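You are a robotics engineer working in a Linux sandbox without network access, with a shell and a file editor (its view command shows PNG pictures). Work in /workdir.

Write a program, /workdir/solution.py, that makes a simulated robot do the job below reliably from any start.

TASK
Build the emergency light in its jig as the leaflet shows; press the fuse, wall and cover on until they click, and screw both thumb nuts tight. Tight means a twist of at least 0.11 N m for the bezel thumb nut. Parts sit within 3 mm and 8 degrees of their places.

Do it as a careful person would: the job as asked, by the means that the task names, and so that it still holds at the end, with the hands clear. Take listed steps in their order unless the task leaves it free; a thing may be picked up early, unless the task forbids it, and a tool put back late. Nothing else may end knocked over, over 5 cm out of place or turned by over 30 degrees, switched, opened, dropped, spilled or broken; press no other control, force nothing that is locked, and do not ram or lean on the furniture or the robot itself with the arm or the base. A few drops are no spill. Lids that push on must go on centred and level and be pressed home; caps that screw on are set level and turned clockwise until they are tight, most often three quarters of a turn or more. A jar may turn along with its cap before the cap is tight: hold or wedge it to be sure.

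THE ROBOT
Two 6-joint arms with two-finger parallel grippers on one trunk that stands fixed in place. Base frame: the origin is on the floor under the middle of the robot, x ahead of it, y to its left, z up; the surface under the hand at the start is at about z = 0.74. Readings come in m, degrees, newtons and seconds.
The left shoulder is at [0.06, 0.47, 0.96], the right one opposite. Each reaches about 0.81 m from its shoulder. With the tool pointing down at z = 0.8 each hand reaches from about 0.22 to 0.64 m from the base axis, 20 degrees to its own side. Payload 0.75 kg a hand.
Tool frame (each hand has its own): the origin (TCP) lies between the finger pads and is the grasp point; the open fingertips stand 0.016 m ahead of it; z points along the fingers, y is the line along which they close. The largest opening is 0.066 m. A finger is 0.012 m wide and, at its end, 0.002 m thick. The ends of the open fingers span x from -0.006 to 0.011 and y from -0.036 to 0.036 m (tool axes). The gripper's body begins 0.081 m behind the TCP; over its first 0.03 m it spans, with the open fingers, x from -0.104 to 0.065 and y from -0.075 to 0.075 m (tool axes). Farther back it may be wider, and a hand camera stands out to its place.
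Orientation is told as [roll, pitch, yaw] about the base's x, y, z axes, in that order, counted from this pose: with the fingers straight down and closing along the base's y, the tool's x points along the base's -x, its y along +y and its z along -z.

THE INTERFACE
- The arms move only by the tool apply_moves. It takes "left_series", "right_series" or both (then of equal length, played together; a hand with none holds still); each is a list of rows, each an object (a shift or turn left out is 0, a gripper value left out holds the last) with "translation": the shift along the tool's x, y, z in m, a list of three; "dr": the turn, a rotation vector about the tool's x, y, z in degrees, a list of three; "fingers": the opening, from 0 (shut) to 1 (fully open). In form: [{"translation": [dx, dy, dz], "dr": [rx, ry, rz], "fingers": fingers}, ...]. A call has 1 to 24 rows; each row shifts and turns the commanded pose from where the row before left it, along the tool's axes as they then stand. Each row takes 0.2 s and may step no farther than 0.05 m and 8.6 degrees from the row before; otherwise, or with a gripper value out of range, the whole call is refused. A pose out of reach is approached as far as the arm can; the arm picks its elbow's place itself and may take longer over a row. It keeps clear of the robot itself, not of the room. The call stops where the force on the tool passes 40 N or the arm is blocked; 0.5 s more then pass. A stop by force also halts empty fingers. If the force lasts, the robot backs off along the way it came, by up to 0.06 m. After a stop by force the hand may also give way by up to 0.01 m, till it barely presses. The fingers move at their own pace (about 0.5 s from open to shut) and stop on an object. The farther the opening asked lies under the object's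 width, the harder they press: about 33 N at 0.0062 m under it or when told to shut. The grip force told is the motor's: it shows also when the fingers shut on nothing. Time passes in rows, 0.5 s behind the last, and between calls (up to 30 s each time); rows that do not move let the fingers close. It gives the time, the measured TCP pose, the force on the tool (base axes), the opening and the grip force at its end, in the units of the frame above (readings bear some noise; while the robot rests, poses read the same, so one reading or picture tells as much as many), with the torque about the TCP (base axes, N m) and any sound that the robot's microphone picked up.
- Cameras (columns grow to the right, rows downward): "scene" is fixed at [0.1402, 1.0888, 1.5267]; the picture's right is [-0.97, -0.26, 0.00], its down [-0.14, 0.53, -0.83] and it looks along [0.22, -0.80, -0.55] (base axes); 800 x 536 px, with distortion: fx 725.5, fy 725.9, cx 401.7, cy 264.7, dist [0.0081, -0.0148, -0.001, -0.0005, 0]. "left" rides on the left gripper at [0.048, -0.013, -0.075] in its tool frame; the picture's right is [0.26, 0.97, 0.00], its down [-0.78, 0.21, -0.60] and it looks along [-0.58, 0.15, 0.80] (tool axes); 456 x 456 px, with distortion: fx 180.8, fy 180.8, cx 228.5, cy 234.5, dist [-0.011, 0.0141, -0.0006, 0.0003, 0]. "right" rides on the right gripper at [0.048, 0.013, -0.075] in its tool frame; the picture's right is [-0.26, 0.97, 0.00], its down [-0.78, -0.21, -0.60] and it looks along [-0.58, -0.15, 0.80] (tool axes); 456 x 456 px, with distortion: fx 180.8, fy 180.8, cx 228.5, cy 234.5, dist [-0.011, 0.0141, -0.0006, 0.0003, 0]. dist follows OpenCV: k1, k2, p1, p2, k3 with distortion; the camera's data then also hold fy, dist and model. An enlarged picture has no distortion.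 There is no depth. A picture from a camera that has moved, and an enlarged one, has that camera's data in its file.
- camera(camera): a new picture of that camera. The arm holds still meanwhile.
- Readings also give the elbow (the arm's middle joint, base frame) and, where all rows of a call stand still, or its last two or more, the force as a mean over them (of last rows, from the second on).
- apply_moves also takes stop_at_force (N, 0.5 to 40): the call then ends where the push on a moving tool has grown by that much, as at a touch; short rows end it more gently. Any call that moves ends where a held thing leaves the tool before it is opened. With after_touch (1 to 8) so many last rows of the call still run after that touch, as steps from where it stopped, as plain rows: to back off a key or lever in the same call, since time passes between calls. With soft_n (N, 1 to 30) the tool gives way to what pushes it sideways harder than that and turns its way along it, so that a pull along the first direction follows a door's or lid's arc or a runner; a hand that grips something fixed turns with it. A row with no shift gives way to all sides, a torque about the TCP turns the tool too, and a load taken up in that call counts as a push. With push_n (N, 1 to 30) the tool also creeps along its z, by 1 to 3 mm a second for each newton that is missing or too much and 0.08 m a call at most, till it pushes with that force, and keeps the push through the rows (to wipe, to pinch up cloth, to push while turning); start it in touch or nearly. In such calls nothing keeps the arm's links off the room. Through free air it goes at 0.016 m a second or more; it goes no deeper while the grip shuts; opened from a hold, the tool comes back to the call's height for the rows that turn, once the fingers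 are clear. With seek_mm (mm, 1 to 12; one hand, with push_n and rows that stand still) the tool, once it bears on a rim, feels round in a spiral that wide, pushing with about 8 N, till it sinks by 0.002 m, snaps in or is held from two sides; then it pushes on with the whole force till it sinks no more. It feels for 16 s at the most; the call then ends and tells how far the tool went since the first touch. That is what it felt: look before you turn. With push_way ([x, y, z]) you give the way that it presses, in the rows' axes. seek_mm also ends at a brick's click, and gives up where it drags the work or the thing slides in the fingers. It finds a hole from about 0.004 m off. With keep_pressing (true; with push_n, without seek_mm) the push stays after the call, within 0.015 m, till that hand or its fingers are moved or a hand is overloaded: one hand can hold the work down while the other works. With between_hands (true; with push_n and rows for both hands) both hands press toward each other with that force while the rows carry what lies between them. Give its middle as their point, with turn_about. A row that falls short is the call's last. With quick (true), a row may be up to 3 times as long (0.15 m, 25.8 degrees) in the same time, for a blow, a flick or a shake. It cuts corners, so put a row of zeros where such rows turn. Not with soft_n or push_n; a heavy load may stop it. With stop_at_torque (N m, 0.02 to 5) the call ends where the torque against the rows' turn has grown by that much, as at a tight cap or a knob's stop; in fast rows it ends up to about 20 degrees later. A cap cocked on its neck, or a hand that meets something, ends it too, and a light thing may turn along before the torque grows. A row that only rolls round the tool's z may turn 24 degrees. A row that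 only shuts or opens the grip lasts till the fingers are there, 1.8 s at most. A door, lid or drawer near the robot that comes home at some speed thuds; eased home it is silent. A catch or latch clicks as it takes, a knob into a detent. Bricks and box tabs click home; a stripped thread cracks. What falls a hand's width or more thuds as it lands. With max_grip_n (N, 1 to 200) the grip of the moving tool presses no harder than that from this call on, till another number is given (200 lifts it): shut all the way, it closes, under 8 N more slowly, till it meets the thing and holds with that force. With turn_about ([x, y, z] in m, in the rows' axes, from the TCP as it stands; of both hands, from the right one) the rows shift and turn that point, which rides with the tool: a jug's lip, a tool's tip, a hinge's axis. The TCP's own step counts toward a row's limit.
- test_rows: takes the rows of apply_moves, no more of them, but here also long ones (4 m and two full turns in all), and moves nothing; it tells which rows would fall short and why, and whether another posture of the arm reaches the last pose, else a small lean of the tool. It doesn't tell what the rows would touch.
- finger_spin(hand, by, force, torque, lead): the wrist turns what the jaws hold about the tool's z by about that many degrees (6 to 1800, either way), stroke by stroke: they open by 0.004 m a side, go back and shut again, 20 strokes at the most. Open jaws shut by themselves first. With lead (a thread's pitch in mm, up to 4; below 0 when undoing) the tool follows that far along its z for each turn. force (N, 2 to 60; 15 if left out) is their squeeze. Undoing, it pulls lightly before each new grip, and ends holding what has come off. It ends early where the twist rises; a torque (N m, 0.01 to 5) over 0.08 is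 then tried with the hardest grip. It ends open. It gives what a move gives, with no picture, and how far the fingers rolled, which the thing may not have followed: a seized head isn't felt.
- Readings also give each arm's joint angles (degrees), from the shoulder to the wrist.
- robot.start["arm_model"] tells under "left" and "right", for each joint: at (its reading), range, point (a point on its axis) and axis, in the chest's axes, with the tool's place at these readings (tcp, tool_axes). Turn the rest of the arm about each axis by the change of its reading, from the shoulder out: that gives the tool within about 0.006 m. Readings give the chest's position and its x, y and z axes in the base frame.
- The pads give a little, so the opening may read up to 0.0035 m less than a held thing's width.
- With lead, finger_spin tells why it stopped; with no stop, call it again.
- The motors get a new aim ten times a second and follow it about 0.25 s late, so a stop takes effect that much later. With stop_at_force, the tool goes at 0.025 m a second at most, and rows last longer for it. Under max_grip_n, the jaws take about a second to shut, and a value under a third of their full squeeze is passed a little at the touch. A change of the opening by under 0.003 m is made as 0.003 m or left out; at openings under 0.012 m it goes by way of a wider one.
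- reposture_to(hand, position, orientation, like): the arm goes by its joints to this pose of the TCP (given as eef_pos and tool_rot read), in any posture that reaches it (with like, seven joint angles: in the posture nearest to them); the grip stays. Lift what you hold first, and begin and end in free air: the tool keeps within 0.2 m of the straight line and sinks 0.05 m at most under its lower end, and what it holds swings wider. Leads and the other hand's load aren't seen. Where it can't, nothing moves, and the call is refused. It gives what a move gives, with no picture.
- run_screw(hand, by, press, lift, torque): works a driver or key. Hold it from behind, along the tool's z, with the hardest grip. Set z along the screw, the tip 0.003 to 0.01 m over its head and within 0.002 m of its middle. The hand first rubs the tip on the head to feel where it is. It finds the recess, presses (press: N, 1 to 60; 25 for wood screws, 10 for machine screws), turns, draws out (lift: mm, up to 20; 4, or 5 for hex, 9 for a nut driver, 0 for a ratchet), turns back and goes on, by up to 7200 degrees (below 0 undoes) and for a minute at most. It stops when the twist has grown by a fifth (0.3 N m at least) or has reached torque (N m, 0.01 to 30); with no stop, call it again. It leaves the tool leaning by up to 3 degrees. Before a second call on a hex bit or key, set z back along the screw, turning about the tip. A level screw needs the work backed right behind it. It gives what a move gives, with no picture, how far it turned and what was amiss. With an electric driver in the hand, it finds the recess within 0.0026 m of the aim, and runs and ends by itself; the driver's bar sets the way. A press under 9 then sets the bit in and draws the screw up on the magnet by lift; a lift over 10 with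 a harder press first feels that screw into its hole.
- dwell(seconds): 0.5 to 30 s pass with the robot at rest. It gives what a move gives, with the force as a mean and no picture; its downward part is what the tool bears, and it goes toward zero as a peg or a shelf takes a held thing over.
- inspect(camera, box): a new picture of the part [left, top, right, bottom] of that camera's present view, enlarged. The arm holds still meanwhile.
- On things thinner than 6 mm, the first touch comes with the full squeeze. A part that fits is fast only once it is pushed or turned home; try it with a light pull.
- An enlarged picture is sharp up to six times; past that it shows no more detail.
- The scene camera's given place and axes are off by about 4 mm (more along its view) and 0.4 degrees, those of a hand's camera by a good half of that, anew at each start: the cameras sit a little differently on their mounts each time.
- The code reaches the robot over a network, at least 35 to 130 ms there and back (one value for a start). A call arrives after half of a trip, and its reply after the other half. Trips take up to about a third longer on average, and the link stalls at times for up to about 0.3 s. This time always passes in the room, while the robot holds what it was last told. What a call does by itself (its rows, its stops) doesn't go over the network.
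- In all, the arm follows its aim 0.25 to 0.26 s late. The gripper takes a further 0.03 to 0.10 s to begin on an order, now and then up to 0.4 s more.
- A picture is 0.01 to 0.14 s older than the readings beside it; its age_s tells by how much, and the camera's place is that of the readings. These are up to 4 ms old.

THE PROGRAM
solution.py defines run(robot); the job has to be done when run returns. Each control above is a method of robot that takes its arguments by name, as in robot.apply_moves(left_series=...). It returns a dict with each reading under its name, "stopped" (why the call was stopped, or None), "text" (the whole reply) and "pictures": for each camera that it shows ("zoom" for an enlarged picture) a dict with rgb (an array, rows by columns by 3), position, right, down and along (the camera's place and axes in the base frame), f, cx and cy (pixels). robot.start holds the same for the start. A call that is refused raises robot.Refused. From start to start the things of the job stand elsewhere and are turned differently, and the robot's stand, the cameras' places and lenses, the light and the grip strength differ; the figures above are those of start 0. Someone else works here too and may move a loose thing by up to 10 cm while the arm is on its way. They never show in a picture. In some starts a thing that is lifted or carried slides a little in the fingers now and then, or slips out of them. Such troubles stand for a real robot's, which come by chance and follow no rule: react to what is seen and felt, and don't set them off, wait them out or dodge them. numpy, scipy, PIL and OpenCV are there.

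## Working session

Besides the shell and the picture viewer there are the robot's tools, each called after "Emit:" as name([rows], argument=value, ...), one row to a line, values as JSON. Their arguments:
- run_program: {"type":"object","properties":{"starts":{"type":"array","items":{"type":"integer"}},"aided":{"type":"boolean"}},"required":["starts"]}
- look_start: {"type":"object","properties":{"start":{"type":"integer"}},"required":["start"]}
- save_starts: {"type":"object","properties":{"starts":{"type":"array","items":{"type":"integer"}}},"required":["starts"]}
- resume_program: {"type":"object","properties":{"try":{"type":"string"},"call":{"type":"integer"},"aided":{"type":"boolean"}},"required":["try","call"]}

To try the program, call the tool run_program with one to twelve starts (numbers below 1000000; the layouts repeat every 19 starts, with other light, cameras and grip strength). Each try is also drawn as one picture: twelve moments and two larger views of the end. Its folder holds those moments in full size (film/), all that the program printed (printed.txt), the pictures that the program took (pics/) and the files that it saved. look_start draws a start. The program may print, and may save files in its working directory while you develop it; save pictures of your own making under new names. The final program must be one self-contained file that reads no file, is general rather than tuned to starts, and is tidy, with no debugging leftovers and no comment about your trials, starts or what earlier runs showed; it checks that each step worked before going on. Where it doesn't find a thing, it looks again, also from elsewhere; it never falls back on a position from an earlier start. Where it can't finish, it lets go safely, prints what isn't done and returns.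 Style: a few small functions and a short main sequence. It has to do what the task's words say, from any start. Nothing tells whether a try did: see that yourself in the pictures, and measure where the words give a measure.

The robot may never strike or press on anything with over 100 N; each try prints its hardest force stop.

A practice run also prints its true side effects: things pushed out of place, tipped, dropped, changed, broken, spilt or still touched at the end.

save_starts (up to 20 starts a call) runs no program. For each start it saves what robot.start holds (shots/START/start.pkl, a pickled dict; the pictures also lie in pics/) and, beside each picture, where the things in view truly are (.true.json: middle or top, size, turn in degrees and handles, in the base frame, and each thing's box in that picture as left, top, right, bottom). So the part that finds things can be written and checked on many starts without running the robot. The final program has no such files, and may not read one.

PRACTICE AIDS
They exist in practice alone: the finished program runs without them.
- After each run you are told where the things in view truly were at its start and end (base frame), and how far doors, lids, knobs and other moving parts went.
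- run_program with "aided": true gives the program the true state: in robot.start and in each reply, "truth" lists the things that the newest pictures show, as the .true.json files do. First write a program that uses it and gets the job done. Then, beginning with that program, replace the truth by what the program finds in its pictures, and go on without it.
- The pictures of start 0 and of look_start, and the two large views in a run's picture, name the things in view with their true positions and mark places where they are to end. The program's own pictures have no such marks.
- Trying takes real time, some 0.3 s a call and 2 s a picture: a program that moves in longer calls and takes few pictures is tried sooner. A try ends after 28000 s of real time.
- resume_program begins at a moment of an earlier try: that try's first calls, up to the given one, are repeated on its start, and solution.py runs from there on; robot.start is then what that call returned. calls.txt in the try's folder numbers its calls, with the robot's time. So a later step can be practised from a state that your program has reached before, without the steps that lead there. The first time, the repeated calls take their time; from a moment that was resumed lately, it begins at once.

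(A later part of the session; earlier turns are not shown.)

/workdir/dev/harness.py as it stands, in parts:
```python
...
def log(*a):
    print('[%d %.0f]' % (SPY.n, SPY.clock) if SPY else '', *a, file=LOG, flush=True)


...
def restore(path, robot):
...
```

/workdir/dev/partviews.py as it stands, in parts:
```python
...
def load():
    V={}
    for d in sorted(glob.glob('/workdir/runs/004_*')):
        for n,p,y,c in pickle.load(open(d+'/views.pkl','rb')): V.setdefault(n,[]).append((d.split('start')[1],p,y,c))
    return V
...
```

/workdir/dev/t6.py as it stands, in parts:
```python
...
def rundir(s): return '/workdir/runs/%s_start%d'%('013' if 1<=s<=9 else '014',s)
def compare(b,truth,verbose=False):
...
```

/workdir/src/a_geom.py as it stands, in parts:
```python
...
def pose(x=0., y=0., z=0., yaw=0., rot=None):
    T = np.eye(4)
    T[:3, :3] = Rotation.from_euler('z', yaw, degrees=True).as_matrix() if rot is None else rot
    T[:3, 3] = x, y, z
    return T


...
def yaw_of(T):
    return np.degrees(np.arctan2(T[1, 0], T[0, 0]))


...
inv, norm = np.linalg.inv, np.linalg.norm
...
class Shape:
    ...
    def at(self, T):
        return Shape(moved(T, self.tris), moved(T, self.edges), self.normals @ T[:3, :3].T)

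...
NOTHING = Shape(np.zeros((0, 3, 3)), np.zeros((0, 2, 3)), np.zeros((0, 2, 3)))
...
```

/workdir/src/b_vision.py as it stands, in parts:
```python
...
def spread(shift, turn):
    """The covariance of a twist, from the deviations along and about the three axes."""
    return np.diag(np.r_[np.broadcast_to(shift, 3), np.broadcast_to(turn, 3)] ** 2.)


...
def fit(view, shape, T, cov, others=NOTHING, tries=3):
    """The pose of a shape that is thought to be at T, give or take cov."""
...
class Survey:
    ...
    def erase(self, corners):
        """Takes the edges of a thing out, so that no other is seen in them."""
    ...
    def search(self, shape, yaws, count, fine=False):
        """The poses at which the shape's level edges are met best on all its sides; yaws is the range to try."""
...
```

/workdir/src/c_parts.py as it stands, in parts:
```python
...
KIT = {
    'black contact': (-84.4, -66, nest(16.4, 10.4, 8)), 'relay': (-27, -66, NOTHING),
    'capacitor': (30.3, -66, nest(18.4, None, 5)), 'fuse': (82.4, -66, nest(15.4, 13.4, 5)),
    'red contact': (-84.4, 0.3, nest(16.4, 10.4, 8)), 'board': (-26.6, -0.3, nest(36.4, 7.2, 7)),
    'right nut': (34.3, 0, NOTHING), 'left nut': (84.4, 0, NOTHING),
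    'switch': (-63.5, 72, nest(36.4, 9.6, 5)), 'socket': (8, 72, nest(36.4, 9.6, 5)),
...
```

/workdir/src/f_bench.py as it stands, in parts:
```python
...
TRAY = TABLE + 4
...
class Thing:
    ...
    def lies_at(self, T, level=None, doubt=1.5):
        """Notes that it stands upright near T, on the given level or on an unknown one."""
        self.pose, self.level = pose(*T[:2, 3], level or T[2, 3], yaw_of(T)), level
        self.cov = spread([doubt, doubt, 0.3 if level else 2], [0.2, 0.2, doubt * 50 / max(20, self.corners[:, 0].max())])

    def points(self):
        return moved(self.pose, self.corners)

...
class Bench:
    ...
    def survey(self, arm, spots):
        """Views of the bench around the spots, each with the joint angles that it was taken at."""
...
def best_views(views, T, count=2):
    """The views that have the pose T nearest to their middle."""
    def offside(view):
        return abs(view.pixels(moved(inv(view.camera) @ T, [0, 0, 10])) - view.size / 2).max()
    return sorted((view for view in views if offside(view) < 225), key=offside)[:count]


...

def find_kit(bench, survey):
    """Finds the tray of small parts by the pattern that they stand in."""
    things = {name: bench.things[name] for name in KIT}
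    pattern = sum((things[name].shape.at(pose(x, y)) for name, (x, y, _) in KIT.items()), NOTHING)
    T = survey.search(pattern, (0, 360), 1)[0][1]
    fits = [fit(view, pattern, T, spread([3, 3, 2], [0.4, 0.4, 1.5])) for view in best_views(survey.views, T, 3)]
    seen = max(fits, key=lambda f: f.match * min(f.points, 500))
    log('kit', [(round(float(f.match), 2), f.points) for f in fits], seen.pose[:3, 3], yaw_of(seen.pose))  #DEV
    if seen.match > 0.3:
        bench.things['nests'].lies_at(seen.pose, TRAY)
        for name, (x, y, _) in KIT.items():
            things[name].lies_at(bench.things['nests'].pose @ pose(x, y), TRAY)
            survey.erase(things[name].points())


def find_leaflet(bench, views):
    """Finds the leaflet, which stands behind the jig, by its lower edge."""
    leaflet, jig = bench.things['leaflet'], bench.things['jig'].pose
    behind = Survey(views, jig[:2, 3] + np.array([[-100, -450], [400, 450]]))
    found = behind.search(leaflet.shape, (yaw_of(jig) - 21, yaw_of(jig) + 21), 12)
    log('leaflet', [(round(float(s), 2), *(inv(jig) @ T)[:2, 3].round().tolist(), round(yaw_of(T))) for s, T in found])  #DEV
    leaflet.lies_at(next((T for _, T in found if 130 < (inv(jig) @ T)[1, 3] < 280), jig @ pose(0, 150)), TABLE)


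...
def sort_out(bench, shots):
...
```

```bash
cd /workdir; cat src/g_plan.py src/h_work.py dev/harness.py
```

```text
# ---------------------------------------------------------------- choosing arm and grasp

Grasp = namedtuple('Grasp', 'tool width lean')
Move = namedtuple('Move', 'cost arm grasp ends')
NO_MOVE = Move(np.inf, None, None, ())


def opening_for(grasp):
    return max(grasp.width + 8, 13)


def grasps(thing):
    """The tool poses (part's axes) that hold the part and keep it off the gripper's body and camera."""
    for x, y, z, turn, width in thing.kind.holds:
        for flip in (0,) if thing.kind.period == ROUND else (0, 180):
            for lean in range(-30, 51, 5):
                G = tool(x, y, z + 5 * np.sin(np.radians(abs(lean))), turn + flip, lean) @ inv(PINCH)
                P = moved(inv(G), thing.corners)
                if P[:, 2].min() > -76 and norm(P - (48, 0, -75), axis=1).min() > 24:
                    yield Grasp(G, width, lean)


def strain(arm, T, opening, rise, relief):
    """How awkward it is for the arm to come down to T from that much higher."""
    stretch = max(arm.chain.stretch(T), arm.chain.stretch(raised(T, rise)))
    if stretch > REACH:
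        return np.inf
    fingers, back = (relief.margin(moved(T, points)) for points in hand_points(opening))
    if not fingers or back < 4:
        return np.inf
    q = arm.chain.posture(T)
    spare = min(abs(q[:, None] - arm.chain.limits)[[0, 1, 3, 4, 5]].min(), q[4] - 10, 110 - abs(q[3]))
    if spare < 10 or (q < arm.chain.limits[:, 0]).any() or (q > arm.chain.limits[:, 1]).any():
        return np.inf
    return max(stretch - 565, 0) / 15 + 5 / fingers ** 1.5 + 3 * (back < 8) + (q[5] / 130) ** 2


def extended(moves, thing, T, rise, relief, only_best=False):
    """The moves, cheapest first, each with one more end: the part at T or turned so that it looks the same."""
    found = [NO_MOVE]
    for move in moves:
        if move.cost >= (min(m.cost for m in found) if only_best else np.inf):
            break
        ends = [T @ pose(yaw=turn) for turn in range(0, 360, thing.kind.period)]
        costs = [strain(move.arm, end @ move.grasp.tool, opening_for(move.grasp), rise, relief) for end in ends]
        found.append(move._replace(cost=move.cost + min(costs), ends=move.ends + (ends[np.argmin(costs)],)))
    return sorted(found, key=lambda move: move.cost)


def free_places(bench, thing):
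    """Bare places between the arms where the part could be put down, those nearest to both first."""
    views = bench.survey(bench.arms[0], [(350, 70)]) + bench.survey(bench.arms[1], [(350, -70)])
    room = Survey([view for view, _, _ in views]).room()
    low, high = thing.corners.min(0), thing.corners.max(0)
    foot = np.mgrid[low[0]:high[0]:9j, low[1]:high[1]:5j, 0:1].reshape(3, -1).T
    shoulders = np.array([arm.chain.shoulder[:2] for arm in bench.arms])
    for x, y in sorted(np.mgrid[280:480:12, -200:201:12].reshape(2, -1).T, key=lambda p: norm(p - shoulders, axis=1).max()):
        for yaw in range(0, thing.kind.period, 30):
            P = moved(pose(x, y, 0, yaw), foot)
            if P[:, 0].min() > 275 and room[tuple((P[:, :2] - BENCH[0]).astype(int).T[::-1])].min() > 12:
                yield pose(x, y, TABLE + 2, yaw)


def plan(bench, thing, seat, rise):
    """The next move of a part: straight to its seat, or to a place where the other arm takes it over."""
    relief = Relief(bench.known(thing))
    moves = sorted((Move(((grasp.lean - 10) / 20) ** 2, arm, grasp, ()) for arm in bench.arms for grasp in grasps(thing)),
                   key=lambda move: move.cost)
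    seating = extended(moves, thing, seat, rise + 10, relief)
    direct = extended(seating, thing, thing.pose, 20, relief, True)[0]
    best, price = direct._replace(ends=direct.ends[::-1]), direct.cost - 10
    if price > seating[0].cost:
        fetching = extended(moves, thing, thing.pose, 20, relief)
        for place in islice(free_places(bench, thing), 0, 240, 5):
            first, second = (extended(leg, thing, place, 20, relief, True)[0] for leg in (fetching, seating))
            if first.cost + second.cost < price:
                best, price = first, first.cost + second.cost
    if best.arm is None:
        raise Mishap(f'no arm can bring the {thing.name} to its place')
    log('PLAN', thing.name, best.arm.side, 'cost %.1f' % best.cost, 'direct %.1f' % direct.cost, 'lean', best.grasp.lean,  #DEV
        'grasp', (best.grasp.tool @ PINCH)[:3, 3], round(yaw_of(best.grasp.tool @ pose(rot=DOWN))), 'to', best.ends[1][:3, 3], round(yaw_of(best.ends[1])),  #DEV
        'stretch', [round(best.arm.chain.stretch(e @ best.grasp.tool)) for e in best.ends],  #DEV
        'room', [[relief.margin(moved(e @ best.grasp.tool, p)) for p in hand_points(opening_for(best.grasp))] for e in best.ends])  #DEV
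    return best


# ---------------------------------------------------------------- picking up and putting down

FRAME = ('jig', 'chassis', 'wall', 'cover', 'sink')
FIRM_HOLD = spread([0.5, 0.25, 0.5], [0.7, 1, 0.7])
LOOSE_HOLD = spread([3, 0.5, 4], [2, 6, 2])


def look_at(bench, arm, thing, doubt=0.):
    """Looks whether a thing lies where it is thought to, and notes just where."""
    view = arm.look(thing.points(), 8 + 2 * doubt)
    return thing.observe(view, bench.around(thing), LOOK_NOISE + spread([doubt, doubt, 0], [0, 0, doubt])) >= 0.4


def look_at_work(bench, arm, points):
    """A view of the points, by which the jig with all that is built in it is put right for this arm's posture."""
    view, jig = arm.look(points, 12), bench.things['jig']
    built = [thing for thing in bench.known() if thing.built]
    shape = sum(((t.shape if t.name in FRAME else t.shape.hiding_only()).at(inv(jig.pose) @ t.pose) for t in built), NOTHING)
    held = arm.held.shape.at(arm.tcp @ arm.held.in_hand) if arm.held else NOTHING
    seen = fit(view, shape, bench.jig_place, carried(spread(0.8, 0.2), inv(jig.pose) @ pose(*np.mean(points, 0))), held)
    record('work', view, shape, bench.jig_place, seen, held)  #DEV
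    if seen.match > 0.3:
        shift = seen.pose @ inv(jig.pose)
        for thing in built:
            thing.pose = shift @ thing.pose
    return view


def look_at_held(bench, arm, view):
    """Corrects where the part sits in the fingers, be it where it was or slid a little."""
    thing = arm.held
    thing.pose, frame = arm.tcp @ thing.in_hand, inv(thing.in_hand) @ PINCH
    fits = [fit(view, thing.shape, thing.pose, carried(cov, frame), bench.around(thing)) for cov in (FIRM_HOLD, LOOSE_HOLD)]
    seen = fits[int(fits[1].match > fits[0].match + 0.06)]
    record('held ' + thing.name, view, thing.shape, thing.pose, seen, bench.around(thing))  #DEV
    log('   held', [round(float(f.match), 2) for f in fits], untwist(inv(thing.pose) @ fits[1].pose))  #DEV
    if seen.match > 0.3:
        thing.pose, thing.in_hand = seen.pose, inv(arm.tcp) @ seen.pose


def pick(bench, thing, move):
    arm, grasp, tip = move.arm, move.grasp, PINCH[:3, 3]
    thing.pose = move.ends[0]
    depth = thing.corners[:, 2].max() - (grasp.tool @ PINCH)[2, 3]

    def hold(height=0.):
        return raised(thing.pose @ grasp.tool, height)

    bench.travel(arm, hold(depth + 40), 66)
    if not look_at(bench, arm, thing, 3):
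        raise Mishap(f'the {thing.name} is not where it was')
    arm.line(hold(min(depth, 20) + 8), opening=opening_for(grasp))
    look_at(bench, arm, thing)
    arm.settle(hold(min(depth, 20) + 6), tip, 1, 2)
    arm.line(hold(1), 10)
    arm.settle(hold(), tip, 0.8, 2)
    look_at(bench, arm, thing)
    slip = untwist(inv(arm.tcp @ PINCH) @ hold() @ PINCH)
    arm.grip(0)
    log('  gripped', thing.name, 'gap %.1f' % arm.gap, 'width', grasp.width, 'slip', slip, arm.reply[arm.side + '_grip_force'])  #DEV
    if not -4.5 < arm.gap - grasp.width < 2.5:
        raise Mishap(f'the fingers missed the {thing.name}')
    thing.in_hand = PINCH @ twist(slip * [1, 0, 1, 0, 1, 0]) @ inv(grasp.tool @ PINCH)
    arm.held, thing.built = thing, False


def let_go(arm, grasp):
    thing, arm.held = arm.held, None
    thing.pose = arm.tcp @ thing.in_hand
    arm.grip(opening_for(grasp))
    arm.line(raised(arm.tcp, 35))


def insert(bench, arm, step, turn):
    """Brings the held part down into its seat; where it lands on a rim, it is lifted and aimed anew."""
    thing = arm.held

    def seat(height=0.):
        return raised(bench.things[step.base].pose @ step.seat @ turn, height)

    def goal(height):
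        return seat(height) @ inv(thing.in_hand)

    def look():
        points = np.r_[moved(arm.tcp @ thing.in_hand, thing.corners), moved(seat(step.entry), thing.corners * [1, 1, 0])]
        look_at_held(bench, arm, look_at_work(bench, arm, points))

    bench.travel(arm, goal(step.drop + 22))
    for attempt in range(3):
        look()
        if step.drop > step.entry + 5:
            arm.line(goal(step.drop + 6))
            arm.settle(goal(step.drop + 4), thing.in_hand[:3, 3], 0.8, 2)
        arm.line(goal(step.entry + 6), 10)
        look()
        arm.settle(goal(step.entry + 3), thing.in_hand[:3, 3])
        arm.line(goal(-4), 4)
        short = untwist(inv(seat()) @ arm.tcp @ thing.in_hand)
        log('  INSERT', thing.name, short, arm.reply[arm.side + '_ft_force'])  #DEV
        look()  #DEV
        if short[2] < max(step.entry - 2, 2):
            return
        arm.line(goal(step.entry + 16))
    raise Mishap(f'the {thing.name} does not go in')


def fit_part(bench, step):
    thing = bench.things[step.part]
    seat = bench.things[step.base].pose @ step.seat
    move = plan(bench, thing, seat, step.drop)
    pick(bench, thing, move)
    checkpoint('held ' + step.part, bench)  #DEV
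    insert(bench, move.arm, step, inv(seat) @ move.ends[1])
    let_go(move.arm, move.grasp)
    view = look_at_work(bench, move.arm, thing.points())
    thing.pose, thing.cov = bench.things[step.base].pose @ step.seat @ inv(seat) @ move.ends[1], spread([.4, .4, 1], 0.5)
    thing.observe(view, bench.around(thing))
    thing.built = True


# ================================================================ DEV HARNESS
import pickle, time, signal, traceback, sys, os, json
np.set_printoptions(precision=2, suppress=True, linewidth=220)
LOG = open('log.txt', 'a')
SPY = None
RECORDS = []


def log(*a):
    print('[%d %.0f]' % (SPY.n, SPY.clock) if SPY else '', *a, file=LOG, flush=True)


def record(name, view, shape, before, seen, others):
    if name.startswith('sight') and not os.environ.get('ALLREC'):
        return
    d = untwist(inv(before) @ seen.pose)
    k = len(RECORDS)
    RECORDS.append(name)
    log('  fit#%d %s m=%.2f n=%d d=%s' % (k, name, seen.match, seen.points, d))
    os.makedirs('fits', exist_ok=True)
    to = inv(view.camera)
    P, _ = edge_points(view, shape, to @ seen.pose, others.at(to))
    with open('fits/%04d.pkl' % k, 'wb') as f:
        pickle.dump(dict(name=name, n=SPY.n if SPY else 0, jpg=cv2.imencode('.jpg', view.rgb, [1, 93])[1], f=view.f, centre=view.centre,
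                         camera=view.camera, before=before, pose=seen.pose, match=seen.match,
                         uv=view.pixels(moved(to @ seen.pose, P)).astype(np.float32), gap=getattr(view, 'gap', None),
                         mount=getattr(view, 'mount', None), scene=getattr(view, 'scene', None)), f)


def checkpoint(tag, bench, shots=None):
    arms = [dict({k: v for k, v in vars(a).items() if k not in ('robot', 'chain', 'sightings', 'finger_fits', 'held', 'reply', 'lens')},
                 held=a.held and a.held.name, chain=vars(a.chain), lens={k: v for k, v in a.lens.items() if k != 'rgb'},
                 reply={k: v for k, v in a.reply.items() if k != 'pictures'},
                 sightings=[(q, t.name, tuple(s)) for q, t, s in a.sightings], finger_fits=[tuple(s) for s in a.finger_fits]) for a in bench.arms]
    things = {n: {k: v for k, v in vars(t).items() if k not in ('kind', 'shape', 'corners')} for n, t in bench.things.items()}
    sh = [(dict(rgb=v.rgb, f=v.f, cx=v.centre[0], cy=v.centre[1]), v.camera, vars(v.fingers), bench.arms.index(a), q) for v, a, q in shots or []]
    things['$'] = {k: v for k, v in vars(bench).items() if k not in ('arms', 'things')}
    pickle.dump((arms, things, sh, SPY.n, dict(SPY.truth)), open('ck_%s.pkl' % tag.replace(' ', '_'), 'wb'))
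    log('CHECKPOINT', tag, 'call', SPY.n)


def restore(path, robot):
    arms, things, sh, n, truth = pickle.load(open(path, 'rb'))
    b = Bench.__new__(Bench)
    b.things, b.arms = {}, []
    vars(b).update(things.pop('$', {}))
    for name, d in things.items():
        b.things[name] = Thing(name)
        vars(b.things[name]).update(d)
    for d in arms:
        a = Arm.__new__(Arm)
        vars(a).update(d)
        a.robot, a.held, a.chain = robot, d['held'] and b.things[d['held']], Chain.__new__(Chain)
        vars(a.chain).update(d['chain'])
        a.sightings, a.finger_fits = [(q, b.things[t], Fit(*s)) for q, t, s in d['sightings']], [Fit(*s) for s in d['finger_fits']]
        b.arms.append(a)
    if robot:
        robot.n, robot.truth = n, truth
    return b, [(View(p, c, Shape(**f)), b.arms[i], q) for p, c, f, i, q in sh], truth


class Timeout(BaseException):
    pass


def _alarm(*a):
    raise Timeout()


class Spy:
    def __init__(s, robot):
        s.r, s.n, s.start, s.Refused, s.t0, s.truth, s.clock, s.last = robot, 0, robot.start, robot.Refused, time.time(), {}, 0, robot.start
        s.see(robot.start)

    def see(s, r):
        for t in r.get('truth') or []:
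            s.truth[(t['name'], tuple(t['centre']))] = dict(t, call=s.n)

    def __getattr__(s, name):
        if name.startswith('__'):
        f = getattr(s.r, name)

        def call(**k):
            if time.time() - s.t0 > LIMIT:
                raise Timeout()
            s.n += 1
            r = f(**k)
            s.clock = r.get('clock', s.clock)
            s.last = r
            s.see(r)
            extra = [l for l in r['text'].split('\n') if not l.startswith(('clock', 'left_', 'right_', 'chest', 'left joints', 'right joints', 'truth'))]
            if extra and name != 'inspect':
                log('TEXT', name, extra)
            return r
        return call


_run = globals().get('run')


def run(robot):
    global SPY
    signal.signal(signal.SIGALRM, _alarm)
    signal.alarm(LIMIT + 60)
    SPY = spy = Spy(robot)
    try:
        dev_run(spy)
    except Timeout:
        print('WATCHDOG')
        traceback.print_exc(file=LOG)
    except Exception:
        traceback.print_exc(file=LOG)
        print(traceback.format_exc()[-400:])
    signal.alarm(0)
    LOG.flush()
    print('END calls', spy.n, 'clock', spy.clock, 'real', round(time.time() - spy.t0), 'cpu', round(time.process_time()))
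```

```bash
cd /workdir; cat dev/exp9.py dev/exp10.py dev/exp4.py dev/exp3.py; cat dev/lib2.py dev/t6.py dev/t7.py
```

```text
LIMIT=560
def dev_run(robot):
    bench,_,_=restore('/workdir/runs/009_start0/ck_held_black_contact.pkl',robot)
    arm=[a for a in bench.arms if a.held][0];thing=arm.held;step=STEPS[1]
    seat=lambda h=0: raised(bench.things[step.base].pose @ step.seat, h)
    goal=lambda h: seat(h) @ inv(thing.in_hand)
    def look():
        points = np.r_[moved(arm.tcp @ thing.in_hand, thing.corners), moved(seat(step.entry), thing.corners * [1, 1, 0])]
        look_at_held(bench, arm, look_at_work(bench, arm, points))
    bench.travel(arm, goal(step.drop + 22));look()
    tip=thing.in_hand[:3,3];E=step.entry
    arm.line(goal(E+12));look()
    off=lambda: gap_between(seat(E),arm.tcp@thing.in_hand)
    def work(h0,h1,r,turns,n):
        path=[arm.q+arm.offsets]
        for t in np.arange(1,n+1)/n:
            a=2*np.pi*turns*t;rr=r*min(1,(1-t)*4)
            path.append(arm.chain.inverse(pose(rr*np.cos(a),rr*np.sin(a))@goal(E+h0+(h1-h0)*min(1,1.5*t)),path[-1]))
        arm.follow(path[1:])
    for rep in range(10):
      for pol in (3,4,5):
        arm.line(goal(E+16));arm.line(goal(E+5),10);tr=[]
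        if pol<5:
            arm.settle(goal(E+3),tip,.7,1,15);arm.line(goal(E-3),4)
        else: work(3,-5,1.2,2,16)
        for k in range(6):
            o=off();tr.append(o[:3].round(1).tolist())
            if o[2]<-3: break
            work(o[2],o[2]-3,0 if pol==4 else 1.2,1,3 if pol==4 else 8)
        arm.line(goal(-3),4)
        end=gap_between(seat(),arm.tcp@thing.in_hand)
        log('RES',pol,tr,'end',end[:3],'OK' if end[2]<5 else 'FAIL')
      if rep%3==2: arm.line(goal(E+10));look()
LIMIT=500
def dev_run(robot):
    bench,shots,_=restore('/workdir/runs/014_start0/ck_stock.pkl',robot)
    arm=bench.arms[1];D=[];rng=np.random.default_rng(1)
    def go(aims,**o):
        aims=[arm.aim]+list(aims);poses=[arm.chain.forward(q)[0] for q in aims];arm.aim=aims[-1]
        steps = [untwist(inv(A) @ B) for A, B in zip(poses, poses[1:])]
        arm.send([{'translation': (v[:3] / 1000).tolist(), 'dr': v[3:].tolist()} for v in steps]+[{}]*2,**o)
    for yaw,lean in [(50,25),(140,20)]:
        P=lambda h: tool(395,-55,741+h,yaw,lean)@inv(PINCH)
        bench.travel(arm,P(60),0);arm.line(P(10));arm.line(P(0),4)
        a0=arm.aim.copy();T,J=arm.motions(PINCH[:3,3]);K=np.array([100,120,100,30,25,8.])
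        for F in [(0,0,0),(0,0,5),(0,0,10),(0,0,15),(0,0,20),(5,0,20),(-5,0,20),(0,5,20),(0,-5,20),(0,0,25),(4,4,25),(-4,-4,25),(4,-4,25),(-4,4,25),(0,0,15),(0,0,8),(0,0,0)]:
            tau=np.degrees(J[:3].T@(np.array(F)*[1,1,-1])/1000);a=a0+np.degrees(tau/K)
            go([arm.aim+(a-arm.aim)*t for t in (.33,.67,1)]);r=arm.reply
            D.append((yaw,F,arm.aim.copy(),arm.q.copy(),r['right_ft_force'],r['right_moment']))
            log(F,r['right_ft_force'],r['right_moment'],arm.aim-a0,gap_between(T,arm.motions(PINCH[:3,3])[0]))
            if r['stopped']: break
        arm.line(P(60))
    pickle.dump((D,vars(arm.chain)),open('d.pkl','wb'))
LIMIT=800
def dev_run(robot):
    bench,shots,_=restore('/workdir/runs/008_start0/ck_shots.pkl',robot)
    sort_out(bench,shots)
    for step in STEPS[:7]:
        checkpoint(step.part,bench)
        fit_part(bench,step)
LIMIT=600
def dev_run(robot):
    bench=Bench(robot)
    learn_arms(bench)
    take_stock(bench)
    checkpoint('stock',bench)
    for t in bench.things.values(): log(t.name, None if t.pose is None else (t.pose[:3,3],round(yaw_of(t.pose))))
import os,glob
os.makedirs('/tmp/w',exist_ok=True);os.chdir('/tmp/w')
for f in sorted(glob.glob('/workdir/src/*.py')): exec(compile(open(f).read(),f,'exec'))
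exec(open('/workdir/dev/harness.py').read())
exec('\n'.join(open('/workdir/dev/lib.py').read().split('\n')[2:]))
QUIET=False
def log(*a):
    if not QUIET: print(*a)
def record(*a): pass
def checkpoint(*a): pass
def fitpic(run,k,size=300,gamma=.7,dots=True):
    d=pickle.load(open(glob.glob(f'/workdir/runs/{run}/fits/%04d.pkl'%k)[0],'rb'));im=(255*(cv2.imdecode(d['jpg'],1)/255.)**gamma).astype(np.uint8)
    s=size/456;im=cv2.resize(im,(size,size),interpolation=cv2.INTER_AREA if s<1 else cv2.INTER_CUBIC)
    if dots:
        for u in (d['uv']+.5)*s-.5: cv2.circle(im,(int(u[0]*16),int(u[1]*16)),9,(255,0,255),-1,cv2.LINE_AA,4)
    cv2.putText(im,'%d %s %.2f'%(k,d['name'],d['match']),(3,12),0,.42,(255,255,0));return im
exec(open('/workdir/dev/lib2.py').read())
NAMES={'light chassis':'chassis','heat sink':'sink','lamp lens':'lens','reflector cup':'cup','led module':'led','lens bezel':'bezel','red battery contact':'red contact','black battery contact':'black contact','changeover relay':'relay','charger board':'board','capacitor':'capacitor','switch panel':'switch','socket panel':'socket','housing wall':'wall','lamp cover':'cover','cartridge fuse':'fuse','bezel thumb nut':'nut','light jig':'jig'}
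def rundir(s): return '/workdir/runs/%s_start%d'%('013' if 1<=s<=9 else '014',s)
def compare(b,truth,verbose=False):
    rows=[]
    for (n,c),t in truth.items():
        if n not in NAMES: continue
        k=NAMES[n];c=np.array(c)*1000
        cand=[x for x in b.things.values() if x.name.endswith(k) and x.pose is not None]
        if not cand: rows.append((k,None,c,None));continue
        x=min(cand,key=lambda x:norm(x.pose[:2,3]-c[:2]))
        mid=moved(x.pose,(x.corners.min(0)+x.corners.max(0))/2)
        rows.append((k,mid-c,c,wrap((yaw_of(x.pose)-t['turn'] if 'turn' in t else 0)*360/x.kind.period)*x.kind.period/360 if x.kind.period>15 else 0))
    return rows
if __name__=='__main__':
  for s in range(19):
    b,_,truth=restore(rundir(s)+'/ck_stock.pkl',None)
    if s==0: print(list(truth.values())[0], {k[0] for k in truth})
    rows=compare(b,truth)
    med=np.median([r[1] for r in rows if r[1] is not None],0)
    j=b.things['jig'].pose;l=inv(j)@b.things['leaflet'].pose
    print(s,'jig',j[:2,3].round(),round(yaw_of(j)),'leaf',l[:2,3].round(),round(yaw_of(l)),'med',med.round(1),'missing',[t.name for t in b.things.values() if t.pose is None],'bad',[(k,None if d is None else (d-med).round().tolist(),c[:2].tolist()) for k,d,c,y in rows if d is None or norm((d-med)[:2])>6])
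import sys
exec(open('/workdir/dev/t6.py').read().split("if __name__")[0])
QUIET=True
for s in map(int,sys.argv[1:]):
    b,shots,truth=restore(rundir(s)+'/ck_shots.pkl',None)
    b2,_,_=restore(rundir(s)+'/ck_stock.pkl',None)
    sv=Survey([v for v,_,_ in shots]);sv.erase(b.things['jig'].points())
    for n in ('chassis','wall','cover'): sv.erase(b2.things[n].points())
    things = {name: b.things[name] for name in KIT}
    pattern = sum((things[name].shape.at(pose(x, y)) for name, (x, y, _) in KIT.items()), NOTHING)
    tb=[t for (n,c),t in truth.items() if n=='charger board'][0]
    T0=pose(*np.array(tb['centre'][:2])*1000,744,tb['yaw'])@pose(26.6,.3)
    out=[]
    for pat in (pattern,pattern+KINDS['nests'].shape):
      t=time.time();r=sv.search(pat,(-115,-65),3,True)
      out.append([('%.3f'%sc,round(norm(T[:2,3]-T0[:2,3]))) for sc,T in r]+[round(time.time()-t,1)])
    print(s,*out,flush=True)
```

View /workdir/start0/pics/000_scene.png

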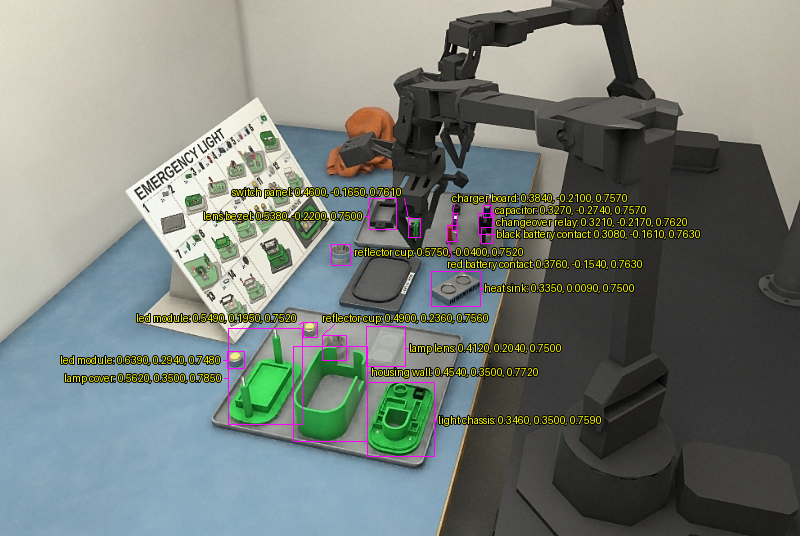

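```bash
cd /workdir; cat dev/leaf.py; ls pics | head -30; ls /tmp/w | head -80; cat dev/lib.py | head -60
```

```text
exec(open('/workdir/dev/lib.py').read())
from scipy.optimize import least_squares
d=pickle.load(open('/workdir/shots/0/start.pkl','rb'));c=d['pictures']['scene'];v=View(c,cam_of(c))
def corners(x):
    T=pose(x[0],x[1],748,x[2])@twist([0,0,0,0,x[3],0]);return moved(T,[[0,x[4]/2,x[5]],[0,-x[4]/2,x[5]],[0,x[4]/2,0]])
s=least_squares(lambda x:(v.pixels(moved(inv(v.camera),corners(x)))-[(125,190),(258,97),(237,340)]).ravel(),[650,100,0,30,300,210]);print(s.x,s.fun)
ims=[]
for s_ in range(19):
    d=pickle.load(open(f'/workdir/shots/{s_}/start.pkl','rb'));c=d['pictures']['scene'];v=View(c,cam_of(c))
    im=ortho(v,inv(v.camera),[520,0,742],[0,-1,0],[1,0,0],1000,640,.39) if 0 else None
    X,Y=np.meshgrid(np.arange(500,-500,-2.6),np.arange(850,200,-2.6));P=np.dstack([Y,X,0*X+742])
    im=cv2.remap(c['rgb'],v.pixels(moved(inv(v.camera),P)).astype(np.float32),None,1)
    for x in(600,700): cv2.line(im,(0,int((850-x)/2.6)),(400,int((850-x)/2.6)),(255,0,0))
    cv2.putText(im,str(s_),(5,20),0,.7,(255,255,0),2);ims.append(im)
grid(ims,4)
log.txt
import sys,glob,pickle,json,time
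for f in ['a_geom','b_vision','c_parts','d_chain']: exec(open(f'/workdir/src/{f}.py').read())
from PIL import Image
np.set_printoptions(precision=2,suppress=True,linewidth=170)
def cam_of(c):
    R=np.c_[c['right'],c['down'],c['along']];u,_,vt=np.linalg.svd(R)
    return pose(*(np.array(c['position'])*1000),rot=u@vt)
def overlay(view,items,scale=1,gamma=0.7,crop=None,size=None):
    im=(255*(view.rgb/255.)**gamma).astype(np.uint8)
    pts=[]
    for it in items:
        shape,T=it[:2];others=it[2] if len(it)>2 else NOTHING
        P,w=edge_points(view,shape,T,others,most=3000);pts.append(view.pixels(moved(T,P)))
    o=np.zeros(2)
    if crop:
        lo,hi=pts[0].min(0),pts[0].max(0);c=(lo+hi)/2;h=max(hi-lo)/2*crop
        o=c-h;scale=size/(2*h)
        im=cv2.warpAffine(im,np.array([[scale,0,-o[0]*scale],[0,scale,-o[1]*scale]]),(size,size),flags=cv2.INTER_CUBIC)
    elif scale!=1: im=cv2.warpAffine(im,np.array([[scale,0,0],[0,scale,0.]]),tuple((view.size*scale).astype(int)),flags=cv2.INTER_CUBIC)
    im=np.ascontiguousarray(im)
    for uv,col in zip(pts,[(255,0,255),(255,255,0),(0,255,255),(255,128,0)]*5):
        for u in (uv-o)*scale: cv2.circle(im,(int(u[0]*16),int(u[1]*16)),12,col,-1,cv2.LINE_AA,4)
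    return im
def grid(ims,cols,out='/tmp/a.png'):
    ims=list(ims)
    while len(ims)%cols: ims.append(ims[0]*0)
    Image.fromarray(np.vstack([np.hstack(ims[i:i+cols]) for i in range(0,len(ims),cols)])).save(out)
def shift_search(view,shape,T,reach,others=NOTHING):
    P,w=edge_points(view,shape,T,others);uv,n=project_edges(view,T,P,w)
    gx=cv2.Sobel(view.tone,-1,1,0)/4;gy=cv2.Sobel(view.tone,-1,0,1)/4
    a=(gx*gx-gy*gy).sum(2);b=(2*gx*gy).sum(2);m=(gx*gx+gy*gy).sum(2);m=m+8*np.median(m)
    G=cv2.GaussianBlur(np.dstack([a/m,b/m]),(0,0),1.5)
    G=np.pad(G,((reach,reach),(reach,reach),(0,0)));S=0
    for (u,v),(nx,ny) in zip(np.round(uv).astype(int),n):
        S=S+G[v:v+2*reach+1,u:u+2*reach+1]@np.float32([nx*nx-ny*ny,2*nx*ny])
    j,i=np.unravel_index(S.argmax(),S.shape);d=np.array([i,j])-reach
    c=moved(T,P).mean(0);c2=c+np.r_[d*c[2]/view.f,0]
    ax=np.cross(unit(c),unit(c2))
    return twist(np.r_[0,0,0,np.degrees(ax)])@T,S.max()/len(P)
def ortho(view,T,origin,ex,ey,w,h,ppm):
    """picture of the plane through origin (part frame), w x h mm"""
    X,Y=np.meshgrid(np.arange(-w/2,w/2,1/ppm),np.arange(h/2,-h/2,-1/ppm))
    P=np.array(origin)+X[...,None]*np.array(ex)+Y[...,None]*np.array(ey)
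    im=cv2.remap((255*(view.rgb/255.)**0.7).astype(np.uint8),view.pixels(moved(T,P)).astype(np.float32),None,cv2.INTER_CUBIC)
    ov=im.copy();st=10 if w>70 else 5
    for x in range(-int(w/2/st)*st,int(w/2)+1,st):
        u=int((x+w/2)*ppm);cv2.line(ov,(u,0),(u,im.shape[0]),(0,0,255),1);cv2.putText(im,str(x),(u+2,10),0,0.35,(0,0,0))
    for y in range(-int(h/2/st)*st,int(h/2)+1,st):
        v=int((h/2-y)*ppm);cv2.line(ov,(0,v),(im.shape[1],v),(0,0,255),1);cv2.putText(im,str(y),(0,v-2),0,0.35,(0,0,0))
    return cv2.addWeighted(im,0.7,ov,0.3,0)
def scatter(x,y,c=None,title='',w=260,h=220):
    im=np.full((h,w,3),255,np.uint8);x,y=np.array(x,float),np.array(y,float)
    lo=np.array([x.min(),y.min()]);hi=np.array([x.max(),y.max()])+1e-9;f=lambda p:(int(10+(p[0]-lo[0])/(hi[0]-lo[0])*(w-20)),int(h-10-(p[1]-lo[1])/(hi[1]-lo[1])*(h-40)))
    cv2.line(im,f((0,lo[1])),f((0,hi[1])),(200,200,200));cv2.line(im,f((lo[0],0)),f((hi[0],0)),(200,200,200))
    col=cv2.applyColorMap(np.uint8(255-255*(np.array(c)-min(c))/(np.ptp(c)+1e-9)),cv2.COLORMAP_JET)[:,0] if c is not None else np.zeros((len(x),3))
    for p,k in zip(zip(x,y),col): cv2.circle(im,f(p),2,[int(a) for a in k],-1)
    cv2.putText(im,title,(2,10),0,.38,(0,0,0));cv2.putText(im,'x %.2f..%.2f y %.2f..%.2f'%(lo[0],hi[0],lo[1],hi[1]),(2,24),0,.38,(0,0,0));im[:,-1]=0;im[-1]=0
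    return im
```

```bash
cd /workdir; python - <<'E'
import re
p='src/f_bench.py';s=open(p).read()
a=s.index('def find_kit');b=s.index('def find_leaflet')
s=s[:a]+'''def find_kit(bench, survey):
    """Finds the tray of small parts by the pattern that they stand in."""
    things, nests, yaw = {name: bench.things[name] for name in KIT}, bench.things['nests'], yaw_of(bench.things['jig'].pose)
    pattern = sum((things[name].shape.at(pose(x, y)) for name, (x, y, _) in KIT.items()), NOTHING)
    for yaws in ((yaw - 25, yaw + 25), (yaw + 25, yaw + 335)):
        for _, T in survey.search(pattern + nests.shape, yaws, 4, fine=True):
            fits = [fit(view, pattern, T, spread([3, 3, 2], [0.4, 0.4, 1.5])) for view in best_views(survey.views, T, 3)]
            seen = max(fits, key=lambda f: f.match * min(f.points, 500), default=None)
            log('kit', [(round(float(f.match), 2), f.points) for f in fits], T[:3, 3], yaw_of(T))  #DEV
            if seen and seen.match > 0.38:
                nests.lies_at(seen.pose, TRAY)
                for name, (x, y, _) in KIT.items():
                    things[name].lies_at(nests.pose @ pose(x, y), TRAY)
                    survey.erase(things[name].points())
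                return


'''+s[b:]
open(p,'w').write(s)
E
cat > dev/t8.py <<'E'
# re-sort all surveys and store them
import sys
exec(open('/workdir/dev/t6.py').read().split("if __name__")[0])
QUIET=True
exec(open('/workdir/dev/harness.py').read().split('def checkpoint')[1].split('def restore')[0].join(['def ck2','']))
class S: pass
for s in map(int,sys.argv[1:]):
    b,shots,truth=restore(rundir(s)+'/ck_shots.pkl',None)
    SPY=S();SPY.n=pickle.load(open(rundir(s)+'/ck_shots.pkl','rb'))[3];SPY.truth=truth
    t=time.time();sort_out(b,shots);t=time.time()-t
    os.chdir(rundir(s));ck2('stock',b)
    rows=compare(b,truth);med=np.median([r[1] for r in rows if r[1] is not None],0)
    print(s,round(t),'nests',b.things['nests'].pose[:2,3].round(),round(yaw_of(b.things['nests'].pose)),'med',med.round(1),'missing',[t.name for t in b.things.values() if t.pose is None],'bad',[(k,None if d is None else (d-med).round().tolist(),c[:2].tolist()) for k,d,c,y in rows if d is None or norm((d-med)[:2])>6],flush=True)
E
export OMP_NUM_THREADS=1 OPENBLAS_NUM_THREADS=1
(timeout 560 python dev/t8.py 0 1 2 3 4 5 6 7 8 9 > /tmp/o1 2>&1 &  timeout 560 python dev/t8.py 10 11 12 13 14 15 16 17 18 >/tmp/o2 2>&1; wait); cat /tmp/o1 /tmp/o2; cat dev/t5.py
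```

```text
0 36 nests [ 392. -239.] -85 med [ 5.4 -3.3  0. ] missing [] bad []
1 35 nests [ 419. -249.] -81 med [ 5.2  0.3 -0.1] missing [] bad []
2 37 nests [ 361. -282.] -90 med [ 1.2 -0.8 -0.1] missing [] bad []
3 38 nests [ 355. -242.] -86 med [ 1.2  2.4 -0.1] missing [] bad []
4 36 nests [ 343. -271.] -89 med [-0.8  3.3  0. ] missing [] bad []
5 38 nests [ 404. -229.] -90 med [5.9 3.3 0. ] missing [] bad []
6 41 nests [ 356. -298.] -87 med [ 1.7 -4.   0. ] missing [] bad []
7 44 nests [ 380. -299.] -85 med [-7.2 -4.4  0. ] missing [] bad [('chassis', [6.0, 2.0, 0.0], [346.0, 300.0]), ('wall', [6.0, 0.0, -0.0], [454.0, 300.0])]
8 45 nests [ 438. -242.] -84 med [-0.5  0.7  0. ] missing [] bad []
9 38 nests [ 403. -294.] -87 med [-2.8 -0.4 -0.1] missing [] bad []
10 35 nests [ 360. -227.] -91 med [-2.3  0.2  0. ] missing [] bad []
11 34 nests [ 341. -289.] -85 med [-0.4  0.1 -0.1] missing [] bad []
12 37 nests [ 361. -286.] -88 med [ 1.8 -3.9  0. ] missing [] bad []
13 38 nests [ 399. -328.] -96 med [ 5.2 -0.8  0. ] missing [] bad []
14 38 nests [ 353. -228.] -89 med [0.2 1.3 0. ] missing [] bad []
15 39 nests [ 450. -390.] -86 med [-3.8 -4.4  0. ] missing [] bad []
16 41 nests [ 350. -385.] -91 med [-0.9  0.5  0. ] missing [] bad []
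17 43 nests [ 393. -237.] -93 med [ 0.5 -1.2 -0.1] missing [] bad []
18 47 nests [ 401. -226.] -92 med [3.1 6.8 0. ] missing [] bad []
exec(open('/workdir/dev/lib2.py').read())
L=pickle.load(open('/workdir/dev/layouts.pkl','rb'))
NAMES={'light chassis':['chassis'],'housing wall':['wall'],'lamp cover':['cover'],'heat sink':['sink'],'lamp lens':['lens'],'lens bezel':['bezel'],'reflector cup':['left cup','right cup'],'led module':['left led','right led']}
QUIET=True
def free_places(bench,thing):
    r=Relief(bench.known(thing));low, high = thing.corners.min(0), thing.corners.max(0)
    foot = np.mgrid[low[0]:high[0]:9j, low[1]:high[1]:5j, 0:1].reshape(3, -1).T
    shoulders = np.array([arm.chain.shoulder[:2] for arm in bench.arms])
    for x, y in sorted(np.mgrid[280:480:12, -200:201:12].reshape(2, -1).T, key=lambda p: norm(p - shoulders, axis=1).max()):
        for yaw in range(0, thing.kind.period, 30):
            P = moved(pose(x, y, 740, yaw), foot)
            if P[:, 0].min() > 275 and r.headroom(P,8)>0: yield pose(x, y, TABLE + 2, yaw)
for s in map(int,sys.argv[1].split(',')):
    b,_,_=restore('/workdir/runs/008_start0/ck_stock.pkl',None);T=b.things;t0=time.time()
    for t in T.values(): t.pose=None
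    left={k:list(v) for k,v in NAMES.items()}
    for t in L[s]['things']:
        P=pose(t['centre'][0]*1e3,t['centre'][1]*1e3,t['foot_top_z'][0]*1e3,t['yaw'])
        if left.get(t['name']): T[left[t['name']].pop(0)].pose=P
        if 'relay' in t['name']:
            T['nests'].pose=P@pose(27,66)
            for n,(x,y,_) in KIT.items(): T[n].pose=T['nests'].pose@pose(x,y)
    for n,dx in(('wall',108),('cover',216)):
        if T[n].pose is None: T[n].pose=pose(dx)@T['chassis'].pose
    j=L[s]['jig'];T['jig'].pose=pose(j[0],j[1],740,j[2]);T['leaflet'].pose=T['jig'].pose@pose(0,180)
    out=[]
    for st in STEPS:
        t=T[st.part];seat=T[st.base].pose@st.seat
        if t.pose is None: t.pose=pose(*(T['chassis'].pose[:2,3]+(100,-140)),744)
        txt=st.part.replace('left ','l').replace('right ','r')[:4]+':'
        for k in range(2):
            try: m=plan(b,t,seat,st.drop)
            except Mishap: txt+='FAIL';break
            txt+='%s%d(%.0f)'%(m.arm.side[0].upper(),m.grasp.lean,m.cost);t.pose=m.ends[1]
            if norm((t.pose-seat)[:3,3])<1: break
            txt+='>'
        t.pose=seat;out.append(txt)
    print(s,' '.join(out),'%.0fs'%(time.time()-t0),flush=True)
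```

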